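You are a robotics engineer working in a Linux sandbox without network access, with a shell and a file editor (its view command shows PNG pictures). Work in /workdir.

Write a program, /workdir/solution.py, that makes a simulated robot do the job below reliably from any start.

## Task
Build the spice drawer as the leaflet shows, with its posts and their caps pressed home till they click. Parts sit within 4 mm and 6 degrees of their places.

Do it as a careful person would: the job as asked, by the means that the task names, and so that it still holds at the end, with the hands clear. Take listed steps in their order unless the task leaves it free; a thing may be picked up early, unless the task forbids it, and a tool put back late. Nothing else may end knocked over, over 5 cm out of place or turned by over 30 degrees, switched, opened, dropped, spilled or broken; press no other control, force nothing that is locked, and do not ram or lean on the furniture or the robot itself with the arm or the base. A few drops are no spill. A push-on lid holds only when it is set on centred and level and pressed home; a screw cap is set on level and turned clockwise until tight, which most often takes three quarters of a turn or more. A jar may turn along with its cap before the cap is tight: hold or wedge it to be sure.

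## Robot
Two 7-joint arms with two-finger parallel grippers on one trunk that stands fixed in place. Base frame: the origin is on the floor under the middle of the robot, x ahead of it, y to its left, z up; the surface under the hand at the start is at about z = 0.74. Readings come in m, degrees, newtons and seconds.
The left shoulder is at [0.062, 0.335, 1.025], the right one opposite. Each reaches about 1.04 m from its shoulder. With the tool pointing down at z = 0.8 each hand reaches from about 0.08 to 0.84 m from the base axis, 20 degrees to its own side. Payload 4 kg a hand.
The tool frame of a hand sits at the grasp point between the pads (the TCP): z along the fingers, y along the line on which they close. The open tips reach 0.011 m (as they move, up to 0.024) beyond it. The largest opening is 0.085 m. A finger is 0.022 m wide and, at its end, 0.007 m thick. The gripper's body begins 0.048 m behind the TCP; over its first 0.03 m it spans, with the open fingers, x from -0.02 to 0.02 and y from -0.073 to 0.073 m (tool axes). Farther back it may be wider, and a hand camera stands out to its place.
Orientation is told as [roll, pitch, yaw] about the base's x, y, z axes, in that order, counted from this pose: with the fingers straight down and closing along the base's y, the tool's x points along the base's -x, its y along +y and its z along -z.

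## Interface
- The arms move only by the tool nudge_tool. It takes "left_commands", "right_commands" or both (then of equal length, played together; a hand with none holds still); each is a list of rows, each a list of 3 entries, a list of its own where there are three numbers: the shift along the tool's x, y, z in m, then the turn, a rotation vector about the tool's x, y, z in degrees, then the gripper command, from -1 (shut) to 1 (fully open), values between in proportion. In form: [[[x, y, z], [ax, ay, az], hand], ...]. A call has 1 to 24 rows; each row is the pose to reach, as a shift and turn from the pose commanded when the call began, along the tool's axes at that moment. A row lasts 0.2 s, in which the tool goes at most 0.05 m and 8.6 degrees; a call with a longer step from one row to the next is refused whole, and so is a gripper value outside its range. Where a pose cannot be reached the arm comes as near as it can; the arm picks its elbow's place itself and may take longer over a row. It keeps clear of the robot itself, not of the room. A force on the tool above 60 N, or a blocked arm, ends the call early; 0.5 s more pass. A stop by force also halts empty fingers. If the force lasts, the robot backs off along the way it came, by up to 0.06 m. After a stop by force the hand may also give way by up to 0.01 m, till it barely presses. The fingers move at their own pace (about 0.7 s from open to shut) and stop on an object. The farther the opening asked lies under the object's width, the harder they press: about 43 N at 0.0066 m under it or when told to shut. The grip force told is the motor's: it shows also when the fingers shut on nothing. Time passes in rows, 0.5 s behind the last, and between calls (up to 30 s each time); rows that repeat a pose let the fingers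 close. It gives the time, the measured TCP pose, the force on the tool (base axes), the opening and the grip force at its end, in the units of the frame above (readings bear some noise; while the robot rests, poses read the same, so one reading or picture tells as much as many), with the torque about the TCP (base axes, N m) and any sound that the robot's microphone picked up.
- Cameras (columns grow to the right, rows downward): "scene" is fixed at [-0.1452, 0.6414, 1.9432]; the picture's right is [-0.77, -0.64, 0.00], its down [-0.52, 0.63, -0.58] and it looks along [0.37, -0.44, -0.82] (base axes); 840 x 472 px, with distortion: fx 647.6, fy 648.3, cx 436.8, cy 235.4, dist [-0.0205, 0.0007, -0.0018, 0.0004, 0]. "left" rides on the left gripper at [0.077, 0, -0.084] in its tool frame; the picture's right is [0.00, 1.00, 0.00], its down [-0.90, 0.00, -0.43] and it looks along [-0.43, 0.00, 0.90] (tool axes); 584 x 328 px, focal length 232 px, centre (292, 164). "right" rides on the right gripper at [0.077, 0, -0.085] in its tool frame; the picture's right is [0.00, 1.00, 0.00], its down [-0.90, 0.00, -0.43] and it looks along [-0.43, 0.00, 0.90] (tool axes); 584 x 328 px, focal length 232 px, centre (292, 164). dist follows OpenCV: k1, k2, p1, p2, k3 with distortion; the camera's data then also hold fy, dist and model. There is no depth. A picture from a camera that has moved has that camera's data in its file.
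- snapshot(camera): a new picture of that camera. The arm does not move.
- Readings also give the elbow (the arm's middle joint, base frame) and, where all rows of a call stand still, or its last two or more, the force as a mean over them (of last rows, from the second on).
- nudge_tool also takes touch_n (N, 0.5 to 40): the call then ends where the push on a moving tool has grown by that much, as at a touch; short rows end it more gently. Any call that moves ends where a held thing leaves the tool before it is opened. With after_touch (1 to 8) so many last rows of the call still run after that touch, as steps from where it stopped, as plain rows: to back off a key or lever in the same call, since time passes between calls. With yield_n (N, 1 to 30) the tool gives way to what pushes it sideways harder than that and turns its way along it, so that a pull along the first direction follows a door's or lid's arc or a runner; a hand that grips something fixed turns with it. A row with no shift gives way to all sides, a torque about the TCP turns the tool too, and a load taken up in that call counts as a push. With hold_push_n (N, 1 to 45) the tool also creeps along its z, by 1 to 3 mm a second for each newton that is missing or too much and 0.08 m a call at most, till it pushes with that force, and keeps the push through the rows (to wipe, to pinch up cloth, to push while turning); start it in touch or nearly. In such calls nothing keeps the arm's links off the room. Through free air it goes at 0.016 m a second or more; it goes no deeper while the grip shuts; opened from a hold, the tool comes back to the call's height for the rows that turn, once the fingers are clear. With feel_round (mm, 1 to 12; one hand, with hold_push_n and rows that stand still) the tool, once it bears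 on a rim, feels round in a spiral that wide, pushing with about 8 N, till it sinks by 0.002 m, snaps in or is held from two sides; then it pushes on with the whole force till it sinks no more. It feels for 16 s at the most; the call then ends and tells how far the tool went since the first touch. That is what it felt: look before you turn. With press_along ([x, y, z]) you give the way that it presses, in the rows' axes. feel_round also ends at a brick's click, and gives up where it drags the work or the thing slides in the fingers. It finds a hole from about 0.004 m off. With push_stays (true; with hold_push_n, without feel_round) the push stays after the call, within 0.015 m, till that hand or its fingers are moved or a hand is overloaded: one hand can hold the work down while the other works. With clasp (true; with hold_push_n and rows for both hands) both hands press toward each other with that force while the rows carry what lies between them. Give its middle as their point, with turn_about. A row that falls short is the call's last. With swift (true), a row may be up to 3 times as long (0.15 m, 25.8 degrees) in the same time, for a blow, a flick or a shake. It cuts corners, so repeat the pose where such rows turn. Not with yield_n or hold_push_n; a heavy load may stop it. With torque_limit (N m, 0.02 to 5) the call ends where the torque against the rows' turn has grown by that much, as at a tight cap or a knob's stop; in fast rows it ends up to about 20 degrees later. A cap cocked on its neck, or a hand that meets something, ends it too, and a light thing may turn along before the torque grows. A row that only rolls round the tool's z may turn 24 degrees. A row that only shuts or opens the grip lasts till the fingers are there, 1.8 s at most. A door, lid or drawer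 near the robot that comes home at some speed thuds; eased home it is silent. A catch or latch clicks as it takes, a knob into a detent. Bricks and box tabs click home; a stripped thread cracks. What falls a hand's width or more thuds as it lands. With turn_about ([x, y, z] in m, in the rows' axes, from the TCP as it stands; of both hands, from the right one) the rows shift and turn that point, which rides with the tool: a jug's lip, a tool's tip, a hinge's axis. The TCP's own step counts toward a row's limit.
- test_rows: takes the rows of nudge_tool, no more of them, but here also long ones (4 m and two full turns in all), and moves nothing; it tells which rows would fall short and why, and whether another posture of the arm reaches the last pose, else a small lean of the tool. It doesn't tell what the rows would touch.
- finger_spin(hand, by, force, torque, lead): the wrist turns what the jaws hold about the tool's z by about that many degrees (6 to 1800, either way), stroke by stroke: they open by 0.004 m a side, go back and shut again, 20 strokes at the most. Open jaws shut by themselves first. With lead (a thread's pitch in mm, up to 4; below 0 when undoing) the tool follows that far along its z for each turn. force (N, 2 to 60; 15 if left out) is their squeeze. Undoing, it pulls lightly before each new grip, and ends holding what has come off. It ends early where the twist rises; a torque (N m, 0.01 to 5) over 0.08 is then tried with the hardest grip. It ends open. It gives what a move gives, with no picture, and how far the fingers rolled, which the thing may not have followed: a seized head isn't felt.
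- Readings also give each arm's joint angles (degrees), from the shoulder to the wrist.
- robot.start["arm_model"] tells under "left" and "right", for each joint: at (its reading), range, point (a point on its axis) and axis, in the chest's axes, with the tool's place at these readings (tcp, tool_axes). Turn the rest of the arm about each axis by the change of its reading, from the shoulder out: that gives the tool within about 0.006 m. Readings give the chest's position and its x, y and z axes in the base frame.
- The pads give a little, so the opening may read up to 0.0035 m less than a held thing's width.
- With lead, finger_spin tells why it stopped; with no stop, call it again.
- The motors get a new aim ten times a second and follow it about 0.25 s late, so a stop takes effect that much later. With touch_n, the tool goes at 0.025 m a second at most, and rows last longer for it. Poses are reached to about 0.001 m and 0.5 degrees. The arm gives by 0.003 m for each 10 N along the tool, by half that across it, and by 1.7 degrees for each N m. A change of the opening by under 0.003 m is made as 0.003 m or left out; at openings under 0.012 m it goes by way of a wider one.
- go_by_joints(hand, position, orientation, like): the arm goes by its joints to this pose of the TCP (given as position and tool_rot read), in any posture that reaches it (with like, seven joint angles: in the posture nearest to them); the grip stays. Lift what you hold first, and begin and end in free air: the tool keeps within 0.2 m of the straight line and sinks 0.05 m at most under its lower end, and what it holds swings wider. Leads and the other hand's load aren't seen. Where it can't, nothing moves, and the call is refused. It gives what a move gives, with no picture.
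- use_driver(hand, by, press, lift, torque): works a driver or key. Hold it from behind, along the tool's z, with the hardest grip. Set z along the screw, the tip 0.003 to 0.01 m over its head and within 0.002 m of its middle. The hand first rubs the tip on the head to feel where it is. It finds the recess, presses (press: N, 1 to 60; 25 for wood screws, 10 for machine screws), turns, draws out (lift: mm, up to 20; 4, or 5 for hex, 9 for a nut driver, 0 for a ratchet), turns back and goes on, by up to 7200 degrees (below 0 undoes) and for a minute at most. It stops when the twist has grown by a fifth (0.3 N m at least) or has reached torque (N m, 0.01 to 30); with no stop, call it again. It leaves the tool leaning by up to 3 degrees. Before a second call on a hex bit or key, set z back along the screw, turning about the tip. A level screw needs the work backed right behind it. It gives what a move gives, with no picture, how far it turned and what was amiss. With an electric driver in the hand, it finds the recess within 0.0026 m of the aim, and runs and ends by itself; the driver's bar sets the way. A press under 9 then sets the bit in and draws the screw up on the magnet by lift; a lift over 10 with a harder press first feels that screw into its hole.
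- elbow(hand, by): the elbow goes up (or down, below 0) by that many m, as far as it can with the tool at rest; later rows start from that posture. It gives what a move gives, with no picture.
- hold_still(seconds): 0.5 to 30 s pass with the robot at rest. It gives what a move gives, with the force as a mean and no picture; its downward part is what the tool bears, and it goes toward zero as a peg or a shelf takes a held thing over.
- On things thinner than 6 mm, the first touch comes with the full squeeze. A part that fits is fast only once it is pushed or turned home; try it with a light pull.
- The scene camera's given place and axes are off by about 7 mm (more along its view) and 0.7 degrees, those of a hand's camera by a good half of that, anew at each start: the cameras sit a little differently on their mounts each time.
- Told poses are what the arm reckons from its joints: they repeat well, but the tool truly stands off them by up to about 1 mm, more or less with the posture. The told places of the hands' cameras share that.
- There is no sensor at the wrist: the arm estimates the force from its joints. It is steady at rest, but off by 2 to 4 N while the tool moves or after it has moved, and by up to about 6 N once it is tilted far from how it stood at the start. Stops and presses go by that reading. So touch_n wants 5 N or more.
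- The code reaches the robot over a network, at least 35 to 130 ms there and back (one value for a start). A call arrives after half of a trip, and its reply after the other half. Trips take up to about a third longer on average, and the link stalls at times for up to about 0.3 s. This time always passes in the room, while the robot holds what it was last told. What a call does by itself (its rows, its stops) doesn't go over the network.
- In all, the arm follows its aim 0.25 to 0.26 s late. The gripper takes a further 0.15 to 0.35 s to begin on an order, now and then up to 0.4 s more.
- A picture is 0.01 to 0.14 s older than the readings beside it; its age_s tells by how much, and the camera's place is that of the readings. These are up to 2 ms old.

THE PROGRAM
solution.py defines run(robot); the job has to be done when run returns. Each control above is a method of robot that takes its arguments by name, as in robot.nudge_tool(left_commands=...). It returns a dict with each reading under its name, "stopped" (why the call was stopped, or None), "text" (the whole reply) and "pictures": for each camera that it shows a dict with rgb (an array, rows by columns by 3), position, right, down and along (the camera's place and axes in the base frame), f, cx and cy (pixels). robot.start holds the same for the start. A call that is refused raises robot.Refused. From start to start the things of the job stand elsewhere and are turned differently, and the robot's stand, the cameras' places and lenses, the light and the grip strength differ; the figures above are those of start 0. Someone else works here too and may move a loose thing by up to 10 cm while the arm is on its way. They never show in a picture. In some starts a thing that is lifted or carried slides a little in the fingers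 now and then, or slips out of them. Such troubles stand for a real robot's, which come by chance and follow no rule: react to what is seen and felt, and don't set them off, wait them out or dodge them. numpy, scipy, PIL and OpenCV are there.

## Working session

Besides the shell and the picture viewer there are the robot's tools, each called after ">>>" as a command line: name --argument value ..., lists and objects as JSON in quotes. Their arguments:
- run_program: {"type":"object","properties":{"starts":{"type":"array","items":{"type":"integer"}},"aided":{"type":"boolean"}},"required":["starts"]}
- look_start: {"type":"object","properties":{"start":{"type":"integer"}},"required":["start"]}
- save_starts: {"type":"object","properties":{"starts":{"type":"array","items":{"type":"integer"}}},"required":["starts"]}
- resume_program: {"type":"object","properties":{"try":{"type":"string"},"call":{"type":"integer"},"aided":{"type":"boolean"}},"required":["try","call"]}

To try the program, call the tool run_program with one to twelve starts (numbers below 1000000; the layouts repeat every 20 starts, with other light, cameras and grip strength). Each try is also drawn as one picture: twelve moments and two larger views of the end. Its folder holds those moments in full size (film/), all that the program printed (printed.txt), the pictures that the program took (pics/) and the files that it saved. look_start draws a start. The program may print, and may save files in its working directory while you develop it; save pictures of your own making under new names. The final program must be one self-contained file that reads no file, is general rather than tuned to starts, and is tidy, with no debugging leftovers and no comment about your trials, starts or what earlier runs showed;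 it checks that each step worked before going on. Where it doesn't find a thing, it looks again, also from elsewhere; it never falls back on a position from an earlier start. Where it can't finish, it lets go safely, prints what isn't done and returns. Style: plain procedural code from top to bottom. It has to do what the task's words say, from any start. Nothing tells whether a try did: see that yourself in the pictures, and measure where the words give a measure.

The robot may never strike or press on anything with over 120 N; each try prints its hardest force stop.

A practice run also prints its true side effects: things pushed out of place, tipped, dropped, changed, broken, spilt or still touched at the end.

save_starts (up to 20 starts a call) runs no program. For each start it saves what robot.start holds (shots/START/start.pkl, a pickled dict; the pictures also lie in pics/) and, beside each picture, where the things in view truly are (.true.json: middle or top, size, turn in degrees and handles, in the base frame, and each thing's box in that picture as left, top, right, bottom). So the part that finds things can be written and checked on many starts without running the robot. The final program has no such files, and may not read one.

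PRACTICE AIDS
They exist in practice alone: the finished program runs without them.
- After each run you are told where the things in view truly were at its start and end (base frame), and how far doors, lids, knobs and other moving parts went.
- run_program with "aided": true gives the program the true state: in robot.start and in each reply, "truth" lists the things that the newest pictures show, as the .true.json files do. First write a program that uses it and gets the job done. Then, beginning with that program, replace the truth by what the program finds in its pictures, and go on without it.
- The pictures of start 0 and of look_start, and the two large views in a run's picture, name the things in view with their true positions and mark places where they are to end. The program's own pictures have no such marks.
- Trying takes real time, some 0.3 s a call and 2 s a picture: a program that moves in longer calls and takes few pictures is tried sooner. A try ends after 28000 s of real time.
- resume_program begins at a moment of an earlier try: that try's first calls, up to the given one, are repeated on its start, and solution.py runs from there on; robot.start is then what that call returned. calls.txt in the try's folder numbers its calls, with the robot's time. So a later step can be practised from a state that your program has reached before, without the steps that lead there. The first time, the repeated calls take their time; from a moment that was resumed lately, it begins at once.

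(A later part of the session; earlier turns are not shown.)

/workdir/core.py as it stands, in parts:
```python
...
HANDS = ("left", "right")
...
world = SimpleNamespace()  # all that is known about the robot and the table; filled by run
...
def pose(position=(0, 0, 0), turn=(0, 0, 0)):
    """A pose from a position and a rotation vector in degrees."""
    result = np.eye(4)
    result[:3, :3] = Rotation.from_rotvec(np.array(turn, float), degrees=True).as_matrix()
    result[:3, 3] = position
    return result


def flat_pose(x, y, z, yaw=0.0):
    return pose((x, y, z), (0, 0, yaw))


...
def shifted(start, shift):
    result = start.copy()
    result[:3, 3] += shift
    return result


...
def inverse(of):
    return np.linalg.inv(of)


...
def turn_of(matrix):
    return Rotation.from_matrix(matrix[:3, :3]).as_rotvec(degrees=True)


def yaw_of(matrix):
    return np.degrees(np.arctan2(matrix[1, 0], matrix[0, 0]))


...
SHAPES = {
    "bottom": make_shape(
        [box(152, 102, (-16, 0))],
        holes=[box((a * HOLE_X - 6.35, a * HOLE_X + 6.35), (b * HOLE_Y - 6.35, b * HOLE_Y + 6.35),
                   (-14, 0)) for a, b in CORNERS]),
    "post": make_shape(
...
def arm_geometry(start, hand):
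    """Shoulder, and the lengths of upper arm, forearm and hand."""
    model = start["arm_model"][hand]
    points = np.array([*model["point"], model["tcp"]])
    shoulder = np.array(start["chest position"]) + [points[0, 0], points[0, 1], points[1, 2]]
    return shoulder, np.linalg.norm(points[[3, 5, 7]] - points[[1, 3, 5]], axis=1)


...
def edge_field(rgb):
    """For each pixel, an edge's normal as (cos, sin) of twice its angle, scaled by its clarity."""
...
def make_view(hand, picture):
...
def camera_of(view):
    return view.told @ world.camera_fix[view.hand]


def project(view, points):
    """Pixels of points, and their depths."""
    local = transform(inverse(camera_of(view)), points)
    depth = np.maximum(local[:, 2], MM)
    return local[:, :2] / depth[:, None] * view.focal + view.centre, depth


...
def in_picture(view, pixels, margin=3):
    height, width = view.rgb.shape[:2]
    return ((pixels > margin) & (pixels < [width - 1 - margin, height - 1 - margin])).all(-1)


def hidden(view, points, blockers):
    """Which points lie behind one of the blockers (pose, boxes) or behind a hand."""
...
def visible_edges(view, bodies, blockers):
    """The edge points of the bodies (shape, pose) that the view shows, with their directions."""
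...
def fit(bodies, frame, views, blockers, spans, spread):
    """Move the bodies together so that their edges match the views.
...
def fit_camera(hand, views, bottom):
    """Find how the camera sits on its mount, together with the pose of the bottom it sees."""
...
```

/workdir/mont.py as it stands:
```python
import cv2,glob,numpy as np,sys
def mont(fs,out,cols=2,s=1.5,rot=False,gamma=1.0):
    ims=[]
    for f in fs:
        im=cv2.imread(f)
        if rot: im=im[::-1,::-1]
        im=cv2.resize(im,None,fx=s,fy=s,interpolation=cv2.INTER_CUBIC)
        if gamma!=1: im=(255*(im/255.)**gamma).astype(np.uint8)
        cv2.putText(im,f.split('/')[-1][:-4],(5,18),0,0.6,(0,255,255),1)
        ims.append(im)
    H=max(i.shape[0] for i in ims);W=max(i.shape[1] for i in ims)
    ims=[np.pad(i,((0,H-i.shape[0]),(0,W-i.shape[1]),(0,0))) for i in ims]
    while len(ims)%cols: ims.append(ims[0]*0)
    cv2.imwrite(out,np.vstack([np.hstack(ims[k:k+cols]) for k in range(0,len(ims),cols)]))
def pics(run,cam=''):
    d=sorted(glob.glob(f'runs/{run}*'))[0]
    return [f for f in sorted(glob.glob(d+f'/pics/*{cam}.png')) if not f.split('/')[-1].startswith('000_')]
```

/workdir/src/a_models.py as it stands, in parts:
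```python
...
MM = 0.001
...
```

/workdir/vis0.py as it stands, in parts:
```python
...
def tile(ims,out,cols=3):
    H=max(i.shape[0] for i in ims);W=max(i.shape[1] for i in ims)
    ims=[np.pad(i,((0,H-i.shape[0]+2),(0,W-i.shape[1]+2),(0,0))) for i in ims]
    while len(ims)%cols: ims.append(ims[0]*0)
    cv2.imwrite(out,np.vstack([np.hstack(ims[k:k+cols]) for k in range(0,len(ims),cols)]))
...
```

View /workdir/v/a.png

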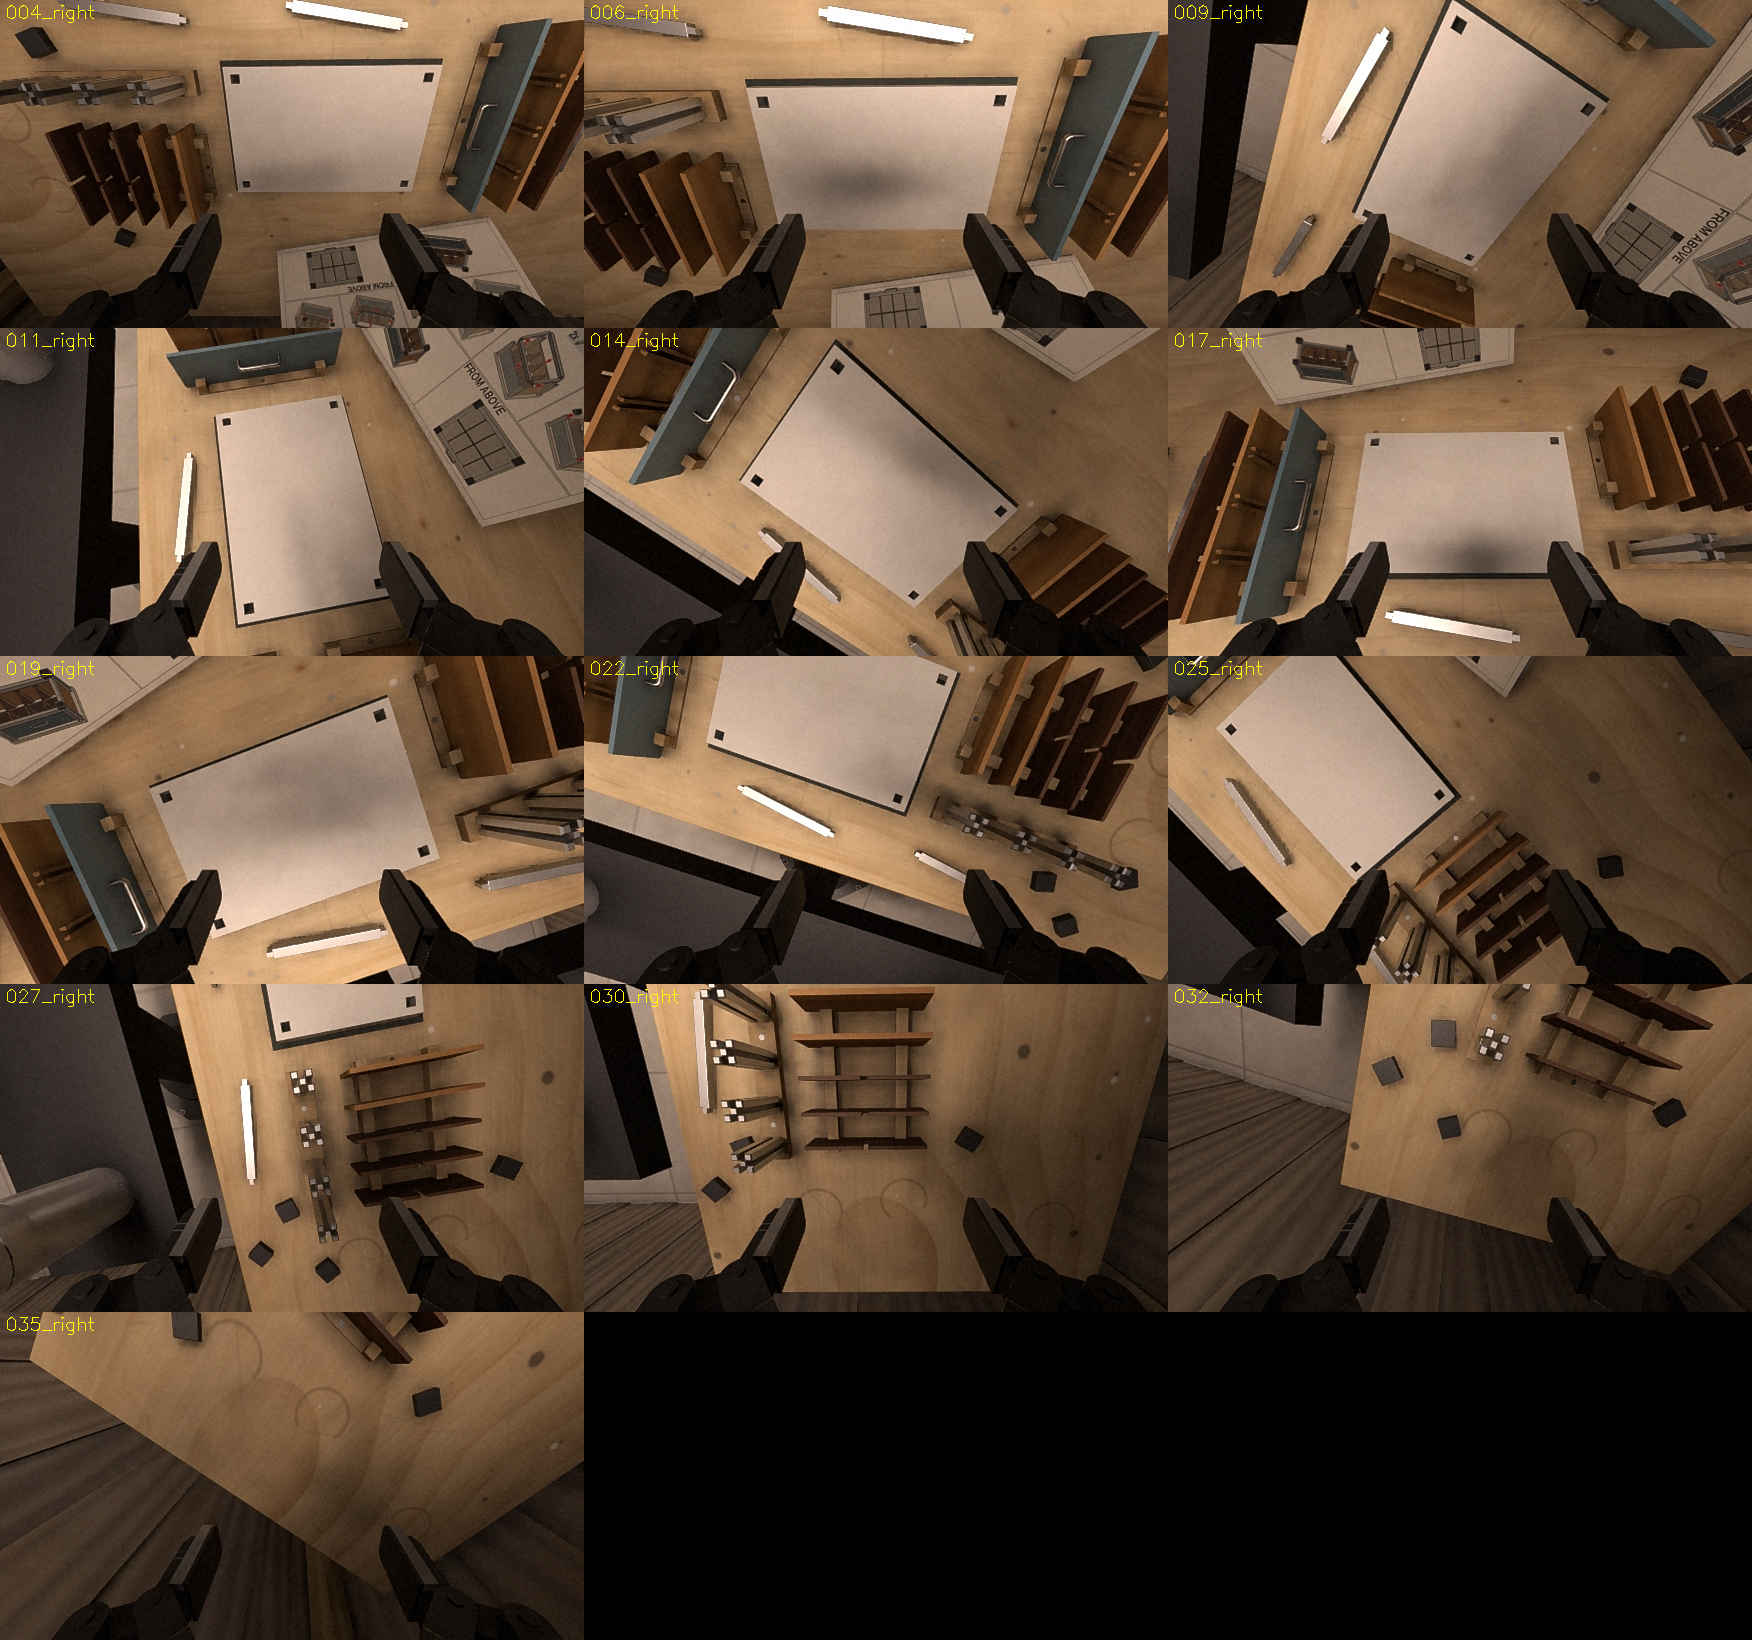

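View /workdir/start0/pics/000_scene.png

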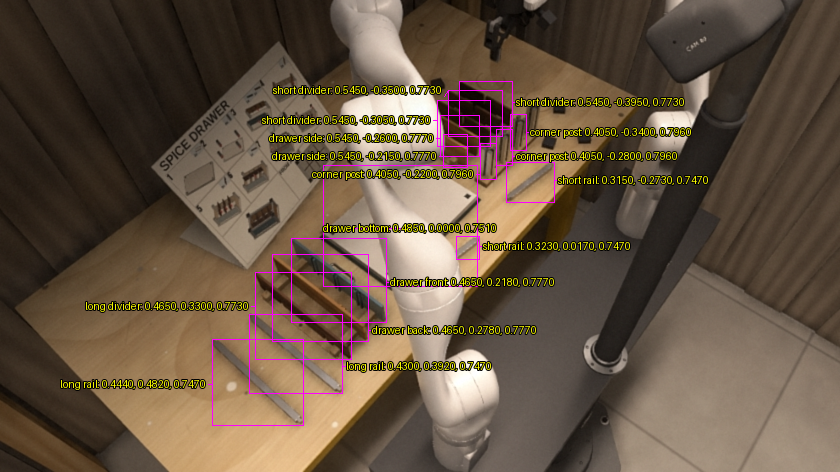

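```bash
cd /workdir && python3 -c "
from mont import *
o=[]
for s in (21,25,26,31,38):
    fs=sorted(glob.glob(f'runs/009_start{s}/pics/*.png'))
    r=[f for f in fs if 'right' in f and '/000_' not in f]
    l=[f for f in fs if 'left' in f and '/000_' not in f]
    o+=[r[0],r[10],l[10]]
mont(o,'v/a.png',cols=3,s=1.0)
"
```

```text
(no output)
```

View /workdir/v/a.png

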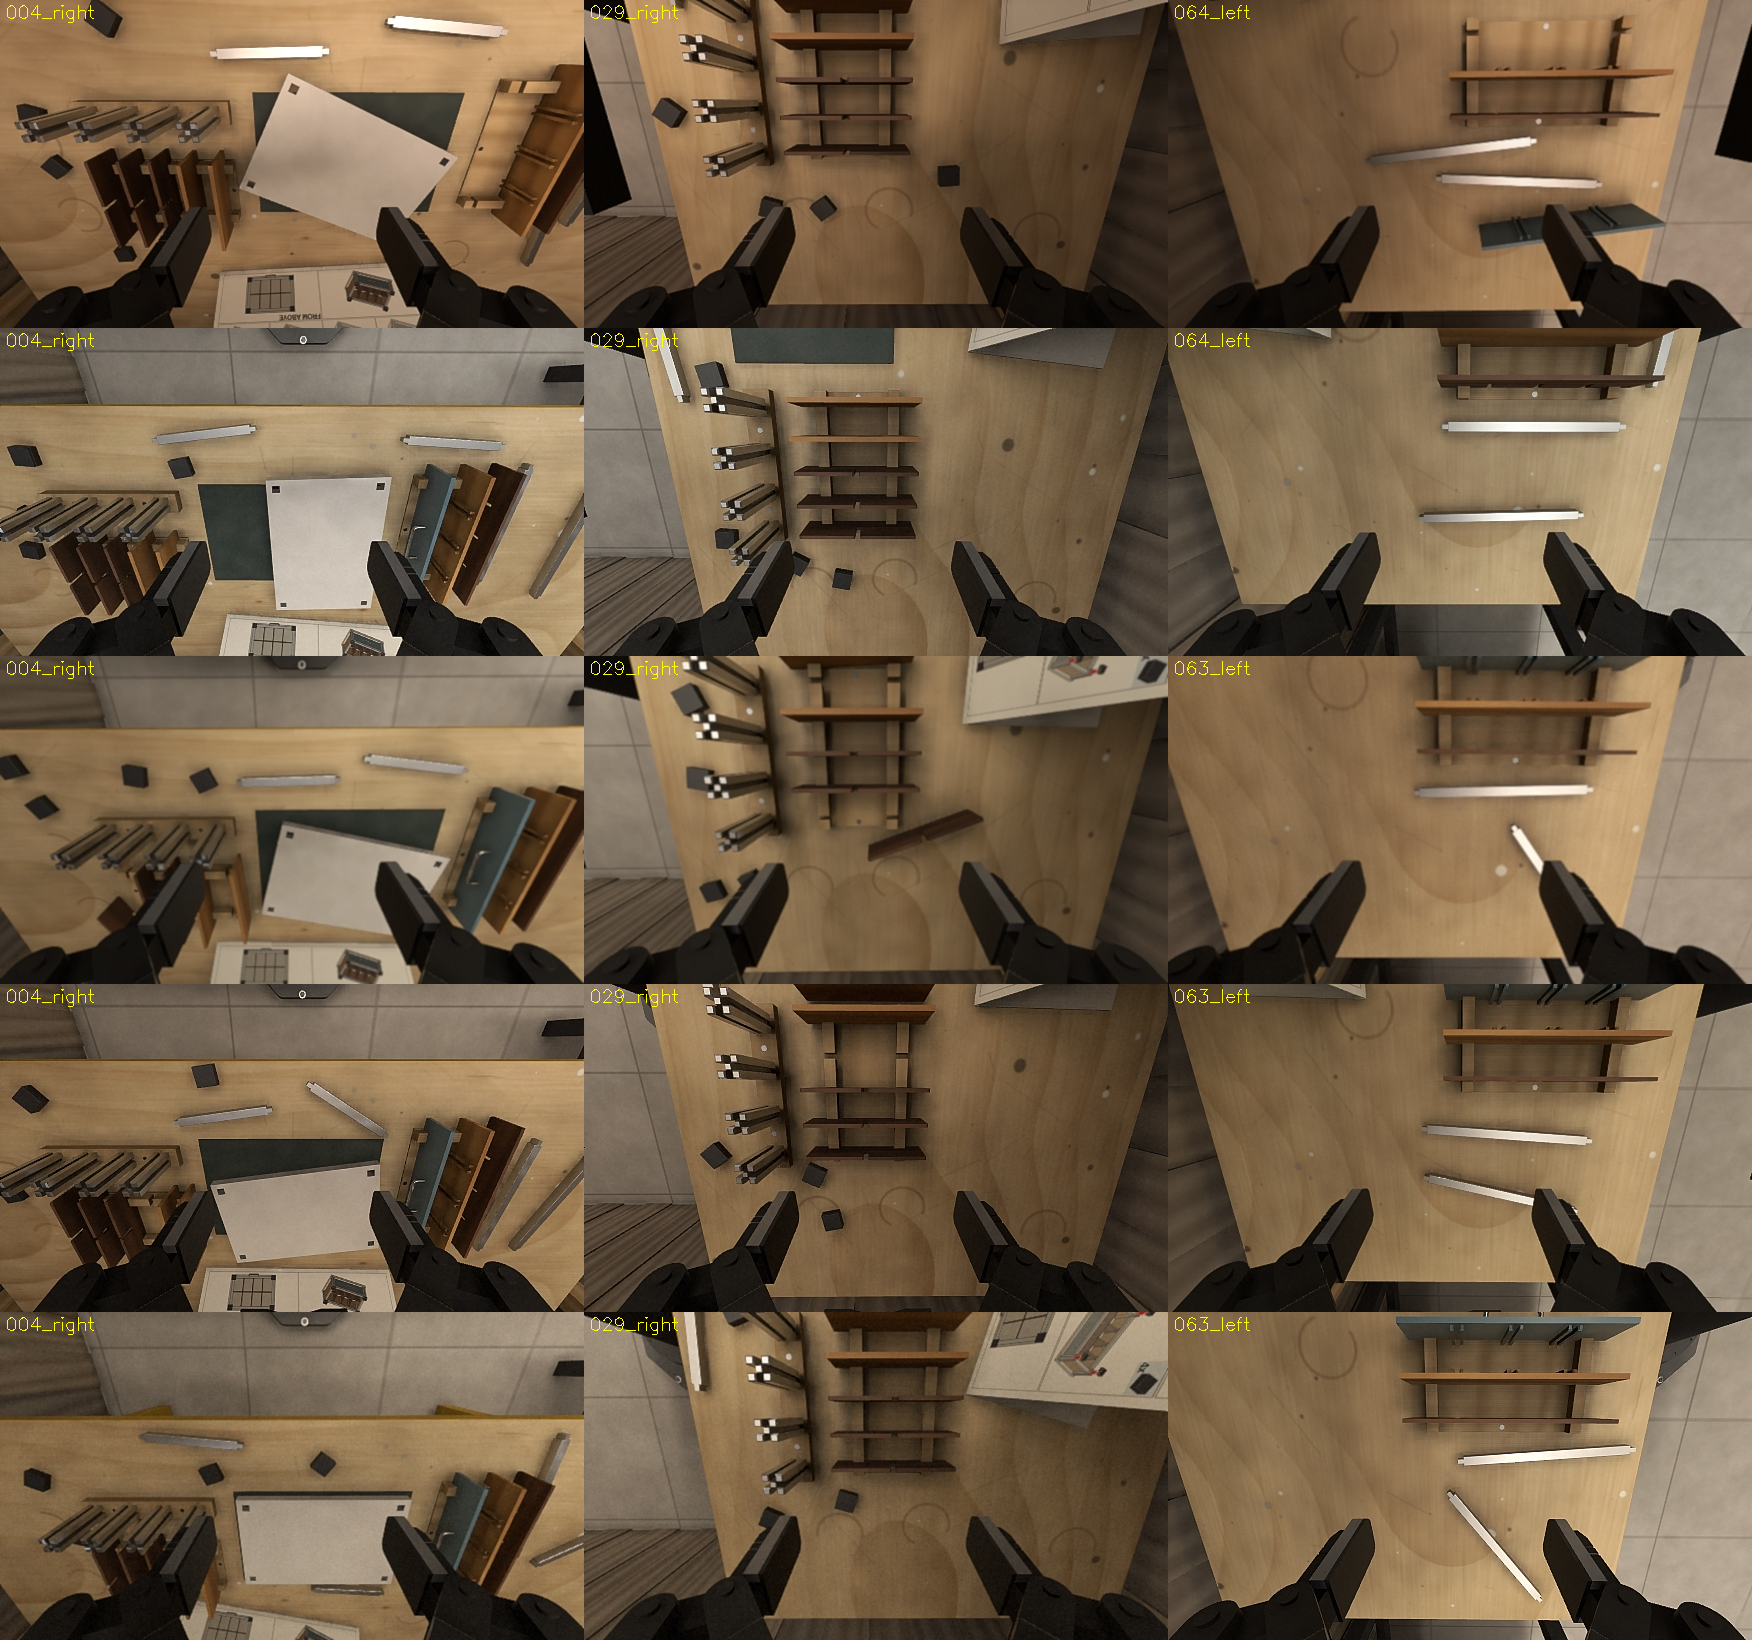

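```bash
cd /workdir && cat > off.py <<'EOF'
import pickle,glob,time,sys
from core import *
np.set_printoptions(precision=3,suppress=True,linewidth=170)
def load(d):
    D=pickle.load(open(d+'/log.pkl','rb'))
    world.camera_fix={h:np.eye(4) for h in HANDS}
    world.arms={h:arm_geometry(D['start'],h) for h in HANDS}
    V=[];truth={}
    for e in D['log']:
        world.reading=e['read']; v=make_view(e['hand'],e['pic']); v.tag=e['tag']; V.append(v)
        for t in e['read'].get('truth',[]): truth[(t['name'],tuple(np.round(t['centre'],2)))]=t
    for t in D['start'].get('truth',[]): truth[(t['name'],tuple(np.round(t['centre'],2)))]=t
    return V,list(truth.values())
KIND={'drawer bottom':'bottom','drawer front':'front','drawer back':'back','drawer side':'side','corner post':'post','post cap':'cap'}
def tpose(t):
    k=KIND.get(t['name'],t['name']); 
    if k not in SHAPES: k='cap' if 'cap' in k else None
    if k is None: return None,None
    s=SHAPES[k]; P=flat_pose(*t['centre'],t['yaw'])
    return k,P@pose(-(s.low+s.high)/2)
def draw(v,bodies,s=2,blockers=(),col=(0,255,0),im=None):
    if im is None: im=cv2.resize((255*(v.rgb[:,:,::-1]/255)**0.75).astype(np.uint8),None,fx=s,fy=s,interpolation=cv2.INTER_CUBIC)
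    if bodies:
        p,d=visible_edges(v,bodies,list(blockers))
        for q in project(v,p)[0]: cv2.circle(im,tuple(int(round(c*16)) for c in ((q+.5)*s-.5)),12,col,-1,cv2.LINE_AA,4)
    return im
from vis0 import tile
EOF
cat > t1.py <<'EOF'
from off import *
for d in sorted(glob.glob('runs/009*')):
    V,T=load(d)
    B=[tpose(t)[1] for t in T if t['name']=='drawer bottom'][0]
    print(d,len(T),B[:3,3],yaw_of(B),set(t['name'] for t in T if t['name'] not in KIND and t['name'] not in SHAPES))
    for h in HANDS:
        t0=time.time()
        b,share=fit_camera(h,[v for v in V if v.hand==h and v.tag!='survey'],shifted(B,(0.003,-0.003,0)))
        f=world.camera_fix[h]
        print('  ',h,(b[:3,3]-B[:3,3])*1e3,turn_of(inverse(B)@b),'share %.2f'%share,f[:3,3]*1e3,turn_of(f),'%.1fs'%(time.time()-t0))
EOF
python3 t1.py; grep -i bottom v/truth.txt | head -30
```

```text
runs/009_start0 16 [0.485 0.    0.759] -89.99999999999999 set()
   left [0.096 0.302 0.081] [ 0.075 -0.017 -0.082] share 0.99 [ 1.476 -2.418  2.666] [-0.001 -0.218  0.257] 0.1s
   right [-0.138 -0.111  0.904] [ 0.02  -0.099  0.117] share 0.99 [-2.835 -5.    -3.222] [-0.012 -0.577  0.149] 0.1s
runs/009_start21 17 [0.553 0.04  0.759] -115.0 set()
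   left [ 0.116  0.028 -0.255] [ 0.143 -0.028  1.002] share 0.88 [-0.739 -0.416  0.29 ] [-0.069  0.022 -0.29 ] 0.1s
   right [0.276 0.383 0.403] [0.003 0.063 0.155] share 1.00 [-1.259 -0.343  2.113] [0.194 0.187 0.153] 0.1s
runs/009_start25 16 [0.659 0.016 0.759] 2.0 set()
   left [ 0.187  0.051 -0.407] [ 0.085 -0.045 -0.117] share 0.98 [-0.458 -0.132  1.088] [-0.264 -0.158  0.11 ] 0.1s
   right [-0.247  0.563  0.847] [ 0.079 -0.009 -0.141] share 1.00 [ 1.405 -4.116 -4.361] [ 0.339  0.075 -0.012] 0.1s
runs/009_start26 16 [0.679 0.061 0.759] 77.0 set()
   left [-0.648 -0.001  0.049] [0.007 0.123 0.015] share 0.88 [3.229 1.311 8.28 ] [-0.256  0.146 -0.15 ] 0.1s
   right [-0.446  0.507  1.3  ] [-0.055  0.083  0.022] share 0.90 [0.577 1.196 6.091] [0.343 0.274 0.206] 0.1s
runs/009_start31 16 [ 0.688 -0.031  0.759] -82.0 set()
   left [-0.318  0.658 -0.001] [0.023 0.186 0.104] share 0.96 [ 4.446 -0.988 -2.977] [-0.129 -0.081 -0.013] 0.1s
   right [ 0.209 -0.036  0.908] [-0.045 -0.015  0.228] share 1.00 [-0.873 -1.896 -6.001] [ 0.088  0.335 -0.031] 0.1s
runs/009_start38 16 [0.685 0.    0.759] -89.99999999999999 set()
   left [ 0.775  0.855 -0.677] [0.039 0.019 0.025] share 0.99 [ 0.589 -0.391  4.85 ] [-0.114 -0.119 -0.089] 0.1s
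   right [0.285 1.306 0.204] [0.094 0.113 0.017] share 0.96 [-3.672  1.572  3.043] [ 0.431  0.005 -0.026] 0.1s
   drawer bottom [0.485, 0.0, 0.751] [0.304, 0.204, 0.016] -90.0 0 
   drawer bottom [0.553, 0.04, 0.751] [0.304, 0.204, 0.016] -115.0 0 
   drawer bottom [0.585, -0.046, 0.751] [0.304, 0.204, 0.016] -86.0 0 
   drawer bottom [0.527, 0.099, 0.751] [0.304, 0.204, 0.016] -90.0 0 
   drawer bottom [0.535, -0.05, 0.751] [0.304, 0.204, 0.016] -90.0 0 
   drawer bottom [0.659, 0.016, 0.751] [0.304, 0.204, 0.016] 2.0 0 
   drawer bottom [0.679, 0.061, 0.751] [0.304, 0.204, 0.016] 77.0 0 
   drawer bottom [0.535, -0.1, 0.751] [0.304, 0.204, 0.016] -90.0 0 
   drawer bottom [0.537, -0.002, 0.751] [0.304, 0.204, 0.016] -90.0 0 
   drawer bottom [0.635, 0.0, 0.751] [0.304, 0.204, 0.016] -90.0 0 
   drawer bottom [0.535, 0.0, 0.751] [0.304, 0.204, 0.016] -90.0 0 
   drawer bottom [0.688, -0.031, 0.751] [0.304, 0.204, 0.016] -82.0 0 
   drawer bottom [0.635, -0.05, 0.751] [0.304, 0.204, 0.016] -90.0 0 
   drawer bottom [0.581, 0.051, 0.751] [0.304, 0.204, 0.016] 87.0 0 
   drawer bottom [0.537, -0.003, 0.751] [0.304, 0.204, 0.016] 16.0 0 
   drawer bottom [0.585, 0.05, 0.751] [0.304, 0.204, 0.016] -90.0 0 
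   drawer bottom [0.543, -0.095, 0.751] [0.304, 0.204, 0.016] -103.0 0 
   drawer bottom [0.652, 0.037, 0.751] [0.304, 0.204, 0.016] 102.0 0 
   drawer bottom [0.685, 0.0, 0.751] [0.304, 0.204, 0.016] -90.0 0 
   drawer bottom [0.505, 0.039, 0.751] [0.304, 0.204, 0.016] -179.0 0 
```

```bash
cd /workdir && cat > t1.py <<'EOF'
from off import *
ims=[]
for d,h in (('runs/009_start21','left'),('runs/009_start26','left')):
    V,T=load(d)
    B=[tpose(t)[1] for t in T if t['name']=='drawer bottom'][0]
    vs=[v for v in V if v.hand==h and v.tag!='survey']
    b=shifted(B,(0.003,-0.003,0))
    for i in range(3):
        b,share=fit_camera(h,vs,b)
        f=world.camera_fix[h]
        print('  ',h,(b[:3,3]-B[:3,3])*1e3,turn_of(inverse(B)@b),'share %.2f'%share,f[:3,3]*1e3,turn_of(f))
    ims+=[draw(v,[(SHAPES['bottom'],b)],1.5) for v in vs[1:5:1]]
tile(ims,'v/a.png',2)
EOF
python3 t1.py
```

```text
   left [ 0.116  0.028 -0.255] [ 0.143 -0.028  1.002] share 0.88 [-0.739 -0.416  0.29 ] [-0.069  0.022 -0.29 ]
   left [ 0.116  0.028 -0.255] [ 0.143 -0.028  1.003] share 0.88 [-0.74  -0.415  0.29 ] [-0.069  0.022 -0.291]
   left [ 0.115  0.028 -0.257] [ 0.144 -0.028  1.002] share 0.88 [-0.738 -0.412  0.292] [-0.068  0.022 -0.29 ]
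   left [-0.648 -0.001  0.049] [0.007 0.123 0.015] share 0.88 [3.229 1.311 8.28 ] [-0.256  0.146 -0.15 ]
   left [-0.647  0.     0.048] [0.007 0.124 0.016] share 0.88 [3.23  1.31  8.282] [-0.256  0.146 -0.151]
   left [-0.646  0.     0.048] [0.007 0.123 0.017] share 0.88 [3.239 1.311 8.282] [-0.256  0.144 -0.152]
```

View /workdir/v/a.png

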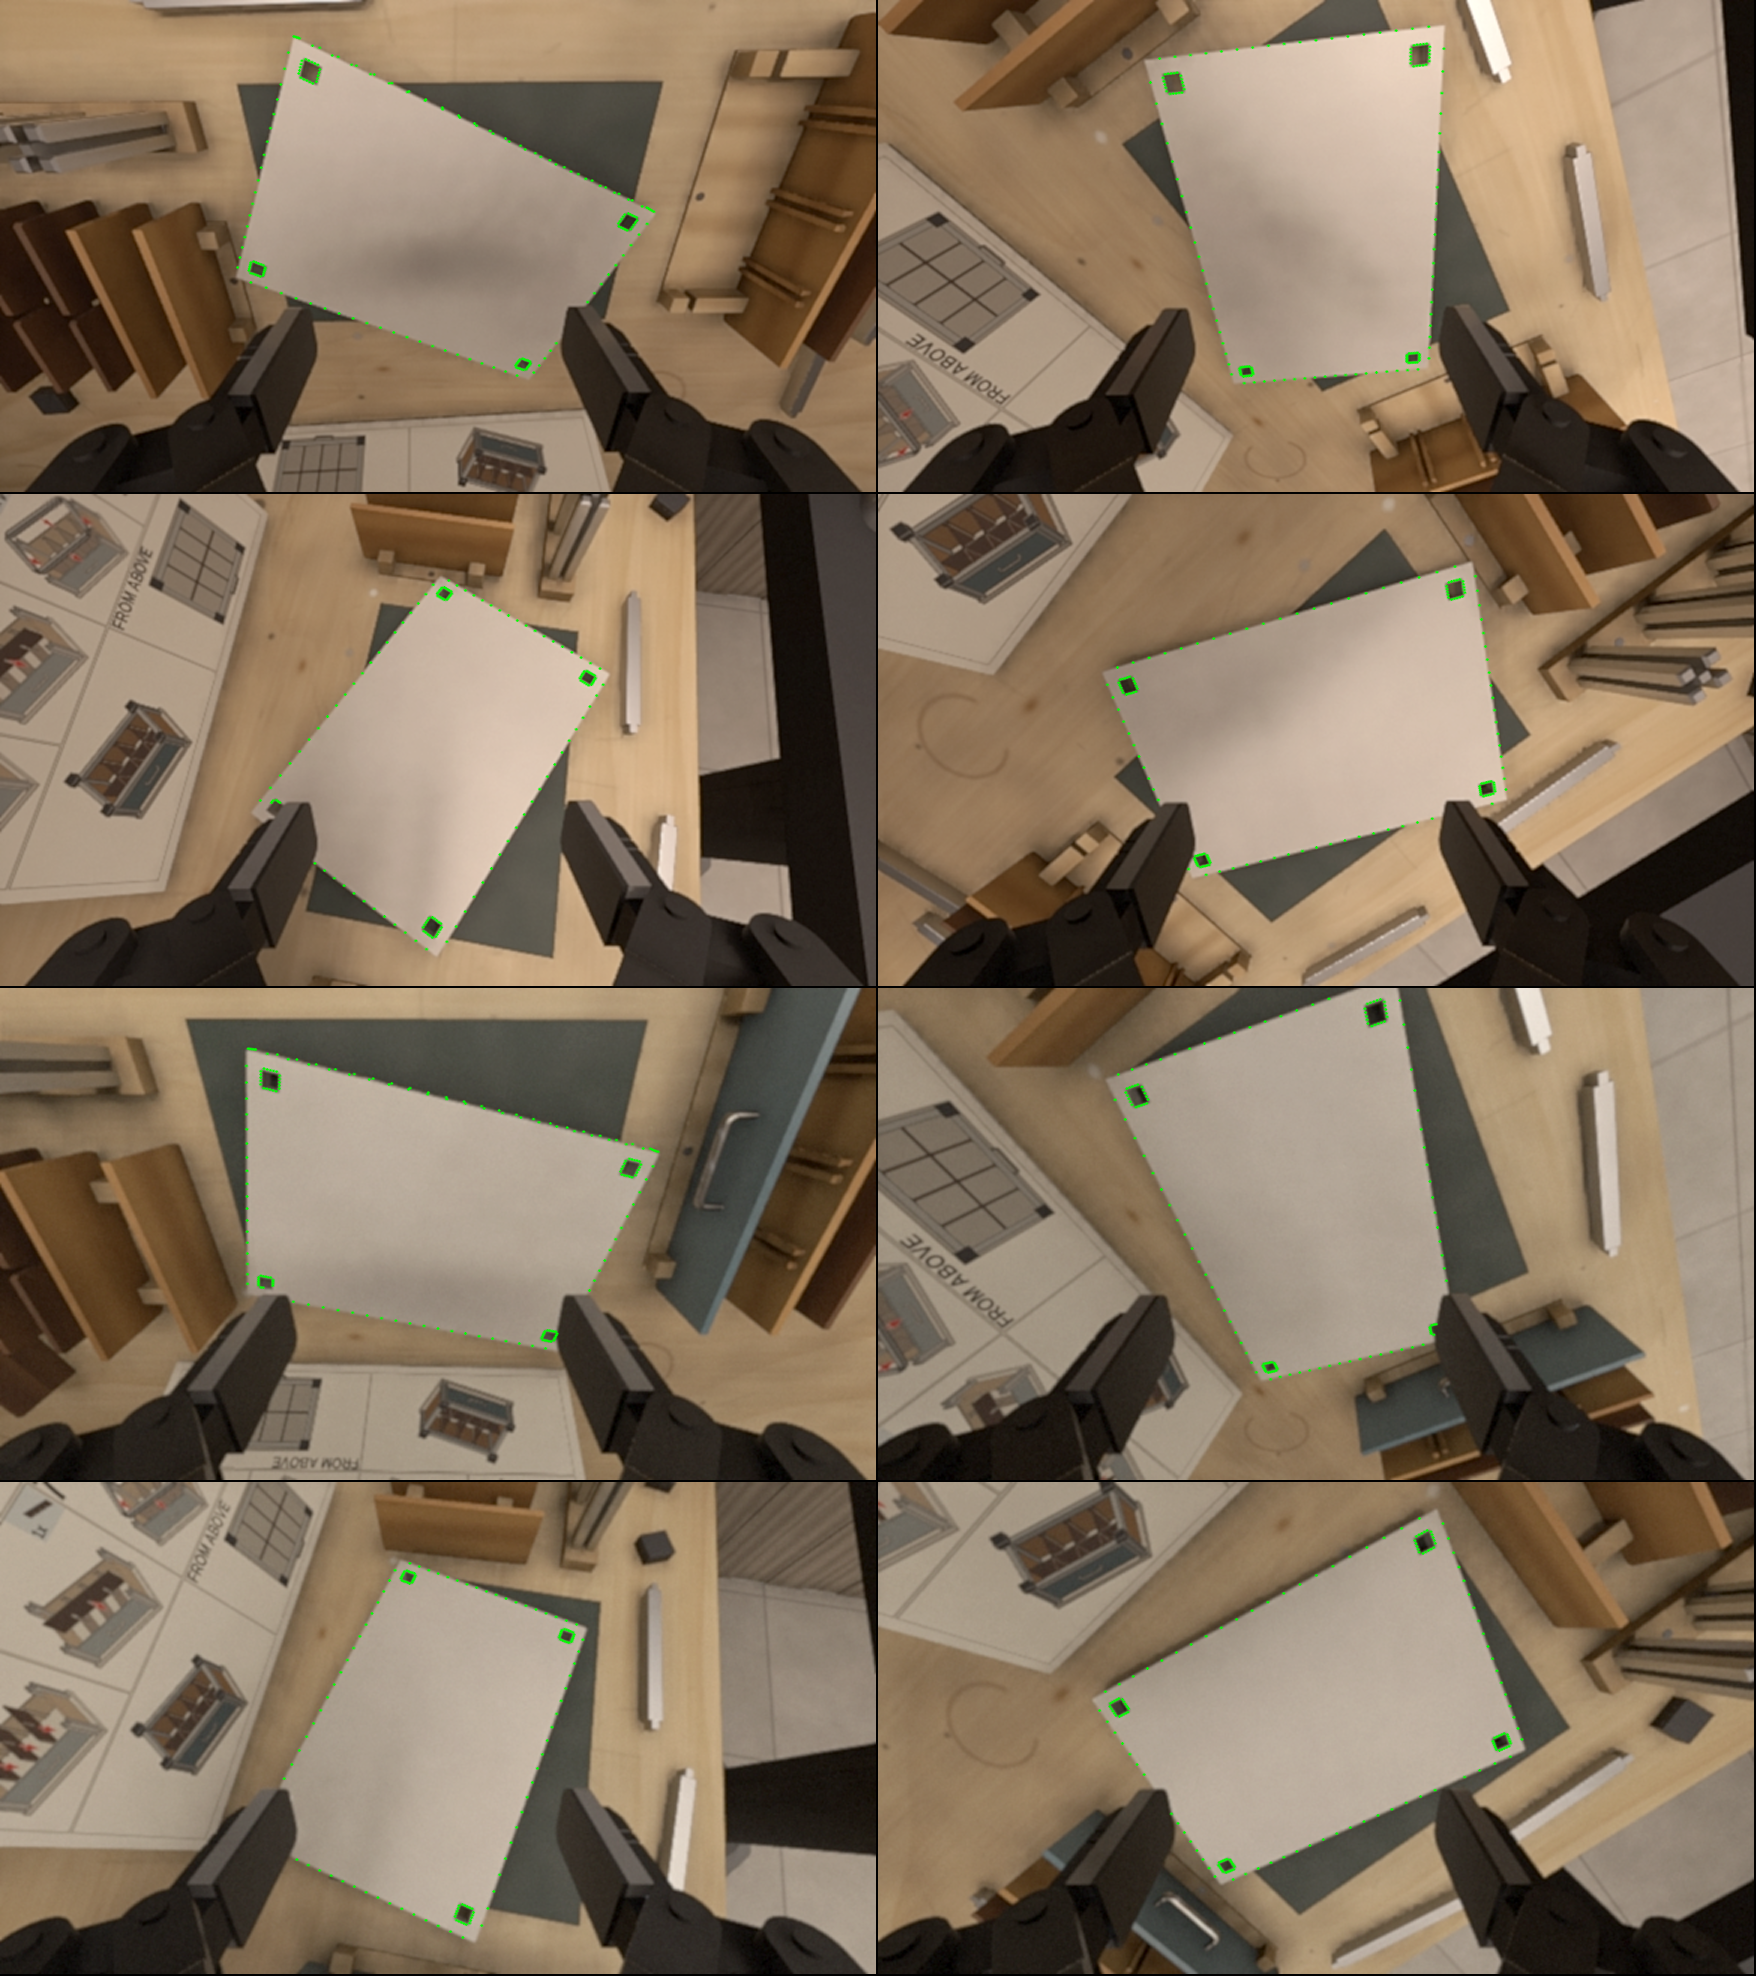

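```bash
cd /workdir && python3 -c "
import pickle,glob
for d in sorted(glob.glob('runs/009*')):
    D=pickle.load(open(d+'/log.pkl','rb'))
    prev=None
    for e in D['log']:
        cur={(t['name'],tuple(t['centre']),t['yaw']) for t in e['read']['truth']}
        if prev and cur!=prev: print(d,e['read']['time'],cur-prev,prev-cur)
        prev=cur
"; ls runs/009_start21; cat runs/009_start21/printed.txt | tail -20
```

```text
runs/009_start21 63.4 {('corner post', (0.455, -0.35, 0.796), -90.0)} {('long rail', (0.649, 0.434, 0.747), -174.0)}
runs/009_start21 76.0 {('long rail', (0.649, 0.434, 0.747), -174.0)} {('corner post', (0.455, -0.35, 0.796), -90.0)}
runs/009_start21 82.3 {('corner post', (0.455, -0.35, 0.796), -90.0)} {('long rail', (0.649, 0.434, 0.747), -174.0)}
runs/009_start21 87.0 {('long rail', (0.649, 0.434, 0.747), -174.0)} {('corner post', (0.455, -0.35, 0.796), -90.0)}
calls.txt
film
film.png
log.pkl
pics
printed.txt
solution.py
```

```bash
cd /workdir && cat > t1.py <<'EOF'
from off import *
for d in sorted(glob.glob('runs/009*')):
    V,T=load(d)
    B=[tpose(t)[1] for t in T if t['name']=='drawer bottom'][0]
    for h in HANDS:
        b,share=fit_camera(h,[v for v in V if v.hand==h],shifted(B,(0.003,-0.003,0)))
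        f=world.camera_fix[h]
        print(d[-2:],h,(b[:3,3]-B[:3,3])*1e3,turn_of(inverse(B)@b),'share %.2f'%share,f[:3,3]*1e3,turn_of(f))
        if d[-2:] in('21','26'):
          for v in V:
            if v.hand==h:
                r=fit([(SHAPES['bottom'],b)],b,[v],[],[0]*6,[.003,.003,1e-5,1e-3,1e-3,1])
                if r.count>50: m=inverse(b)@r.motion@b; print('      ',v.tag,r.count,'%.2f'%r.share,m[:3,3]*1e3,turn_of(m))
EOF
python3 t1.py
```

```text
t0 left [0.116 0.264 0.108] [ 0.072 -0.022  0.08 ] share 1.00 [ 0.859 -2.218  2.598] [ 0.04  -0.108  0.102]
t0 right [-0.141 -0.066  0.974] [ 0.008 -0.097 -0.001] share 1.00 [-2.613 -4.981 -3.289] [-0.005 -0.618  0.265]
21 left [ 0.109  0.068 -0.216] [0.064 0.037 0.253] share 0.89 [-0.169 -0.553  0.304] [-0.104 -0.077  0.471]
       first 189 0.86 [ 0.557 -0.208  0.   ] [ 0.    -0.    -0.054]
       cal 186 0.98 [-1.003  0.32  -0.   ] [0.    0.    0.002]
       cal 158 1.00 [ 0.147  0.061 -0.   ] [-0.     0.    -0.022]
       cal 139 1.00 [-0.068 -0.012  0.   ] [-0.    -0.     0.014]
       cal 148 0.99 [-0.126  0.043 -0.   ] [-0.    -0.    -0.024]
       cal 153 0.99 [-0.422  0.087  0.   ] [ 0.    -0.     0.002]
       cal 152 1.00 [ 0.888 -0.036  0.   ] [-0.    -0.    -0.047]
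       survey 120 1.00 [-0.059 -0.153  0.   ] [ 0.    -0.     0.034]
       survey 169 0.90 [ 0.207  0.176 -0.   ] [0.    0.    0.047]
       survey 63 0.87 [ 0.465 -0.423 -0.   ] [ 0.    -0.    -0.115]
21 right [0.259 0.462 0.469] [ 0.007 -0.033  0.243] share 1.00 [-1.331 -0.736  2.082] [0.12  0.2   0.039]
       first 178 1.00 [-0.012  0.197  0.   ] [ 0.     0.    -0.063]
       cal 186 1.00 [0.166 0.342 0.   ] [ 0.     0.    -0.039]
       cal 186 1.00 [-0.071  0.018  0.   ] [ 0.   -0.    0.01]
       cal 132 1.00 [-0.112  0.15   0.   ] [-0.     0.     0.026]
       cal 132 1.00 [ 0.115  0.039 -0.   ] [0.    0.    0.003]
       cal 153 1.00 [ 0.079 -0.074  0.   ] [-0.     0.     0.048]
       cal 106 1.00 [-0.092 -0.021 -0.001] [-0.     0.     0.024]
       survey 110 1.00 [ 0.244 -0.143 -0.   ] [ 0.    -0.    -0.017]
       survey 147 0.86 [-0.386  0.077  0.   ] [-0.     0.    -0.017]
       survey 85 0.93 [-0.26  -0.028 -0.   ] [ 0.     0.    -0.092]
25 left [ 0.156  0.064 -0.361] [ 0.065 -0.058 -0.108] share 0.99 [-0.33  -0.06   1.027] [-0.252 -0.18   0.096]
25 right [-0.254  0.678  0.9  ] [-0.025  0.002 -0.054] share 1.00 [ 1.049 -4.509 -4.286] [ 0.272  0.135 -0.105]
26 left [-0.649  0.103  0.086] [-0.003  0.186 -0.084] share 0.88 [3.307 1.384 8.252] [-0.239  0.139 -0.058]
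       first 160 0.92 [-0.292  0.094  0.   ] [-0.    -0.    -0.017]
       cal 176 0.97 [-0.013 -0.708  0.   ] [-0.    -0.    -0.018]
       cal 138 0.96 [-0.099  0.342 -0.   ] [ 0.    -0.     0.061]
       cal 132 1.00 [-0.167  0.069  0.   ] [ 0.     0.    -0.005]
       cal 154 0.97 [-0.049 -0.156 -0.   ] [0.    0.    0.007]
       cal 141 1.00 [-0.078  0.194  0.   ] [-0.    -0.    -0.008]
       cal 152 0.98 [ 0.185 -0.14  -0.   ] [ 0.    -0.     0.014]
       survey 90 0.97 [0.014 0.551 0.   ] [ 0.     0.    -0.014]
       survey 141 0.96 [ 0.05  -0.149  0.   ] [ 0.    -0.     0.012]
       survey 67 0.72 [ 0.373 -0.522 -0.   ] [-0.   -0.    0.05]
26 right [-0.533  0.339  1.459] [-0.05  -0.037 -0.016] share 0.87 [0.62  1.82  5.845] [0.449 0.253 0.26 ]
       first 178 0.96 [-0.484 -0.02  -0.   ] [ 0.    -0.     0.054]
       cal 176 0.98 [-0.088 -0.434 -0.   ] [ 0.     0.    -0.013]
       cal 185 0.87 [ 0.088  0.027 -0.   ] [ 0.     0.    -0.018]
       cal 158 0.99 [ 0.311 -0.354 -0.   ] [ 0.    0.   -0.04]
       cal 141 1.00 [0.245 0.187 0.   ] [ 0.     0.    -0.027]
       cal 148 0.99 [-0.068  0.154  0.   ] [-0.     0.    -0.003]
       cal 106 1.00 [ 0.125 -0.063 -0.   ] [ 0.  0. -0.]
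       survey 111 0.92 [-0.629  0.421 -0.   ] [-0.     0.    -0.002]
       survey 138 0.96 [-0.211 -0.033  0.   ] [ 0.    -0.    -0.064]
       survey 91 0.90 [-0.071 -0.094  0.   ] [-0.    -0.     0.003]
31 left [-0.396  0.784  0.21 ] [0.003 0.107 0.254] share 0.97 [ 4.46  -0.256 -3.298] [-0.007 -0.077 -0.154]
31 right [ 0.201 -0.039  0.923] [-0.044 -0.02   0.21 ] share 1.00 [-0.919 -1.905 -6.006] [ 0.086  0.341 -0.014]
38 left [ 0.839  0.866 -0.77 ] [0.02  0.03  0.062] share 0.99 [ 0.386 -0.575  4.987] [-0.145 -0.087 -0.124]
38 right [0.31  1.306 0.14 ] [0.068 0.118 0.118] share 0.96 [-3.689  1.361  3.126] [ 0.397  0.004 -0.129]
```

```bash
cd /workdir && cat > t2.py <<'EOF'
from off import *
CELL=2*MM
def top_view(views, height, low, high, blockers):
    size = np.round((np.array(high) - low) / (4 * CELL)).astype(int)
    coarse = (np.stack(np.meshgrid(*map(np.arange, size)), -1).reshape(-1, 2) * 4 + 1.5) * CELL + low
    coarse = np.column_stack([coarse, np.full(len(coarse), height)])
    total, weights = 0, 0
    for view in views:
        camera = camera_of(view)
        pixels, depth = project(view, coarse)
        span = np.linalg.norm(coarse - camera[:3, 3], axis=1)
        weight = (camera[2, 3] - height) / span ** 4 * 0.027
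        weight *= in_picture(view, pixels, 8) & (depth > 0.02) & (weight>0.08)
        near = weight > 0
        if not near.any(): continue
        weight[near] *= ~hidden(view, coarse[near], blockers)
        weight = cv2.erode(weight.reshape(size[::-1]).astype(np.float32), np.ones((2, 2)))
        weight = cv2.resize(weight, None, fx=4, fy=4)[..., None]
        lens = np.array([[view.focal, 0, view.centre[0]], [0, view.focal, view.centre[1]], [0, 0, 1]])
        plane = np.array([[CELL, 0, low[0]], [0, CELL, low[1]], [0, 0, height], [0, 0, 1]])
        flat = cv2.warpPerspective(view.rgb, lens @ inverse(camera)[:3] @ plane, tuple(4 * size),
                                   flags=cv2.INTER_LINEAR | cv2.WARP_INVERSE_MAP)
        total = total + weight * np.dstack([edge_field(flat), flat])
        weights = weights + weight
    return total[..., :2] / (weights + 0.3), total[..., 2:] / (weights + 1e-6), weights[..., 0]
def calib(V,T):
    B=[tpose(t)[1] for t in T if t['name']=='drawer bottom'][0]
    for h in HANDS: b,share=fit_camera(h,[v for v in V if v.hand==h],shifted(B,(0.003,-0.003,0)))
    return b
if __name__=='__main__':
    V,T=load('runs/009_start'+sys.argv[1]); calib(V,T)
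    ims=[];ims2=[]
    for z in (0.754,0.800,0.808,0.848):
        t0=time.time()
        e,c,w=top_view(V,z,(0.2,-0.72),(1.0,0.72),[]); print(time.time()-t0)
        mag=np.linalg.norm(e,axis=2); ang=np.arctan2(e[...,1],e[...,0])
        hsv=np.dstack([(ang/np.pi*90)%180,mag*0+150,np.clip(mag*300,0,255)]).astype(np.uint8)
        ims.append(cv2.cvtColor(hsv,cv2.COLOR_HSV2BGR)); ims2.append(c[...,::-1].astype(np.uint8))
    tile(ims+ims2,'v/a.png',4)
EOF
python3 t2.py 26
```

```text
1.0081539154052734
0.9357633590698242
0.9139163494110107
0.839475154876709
```

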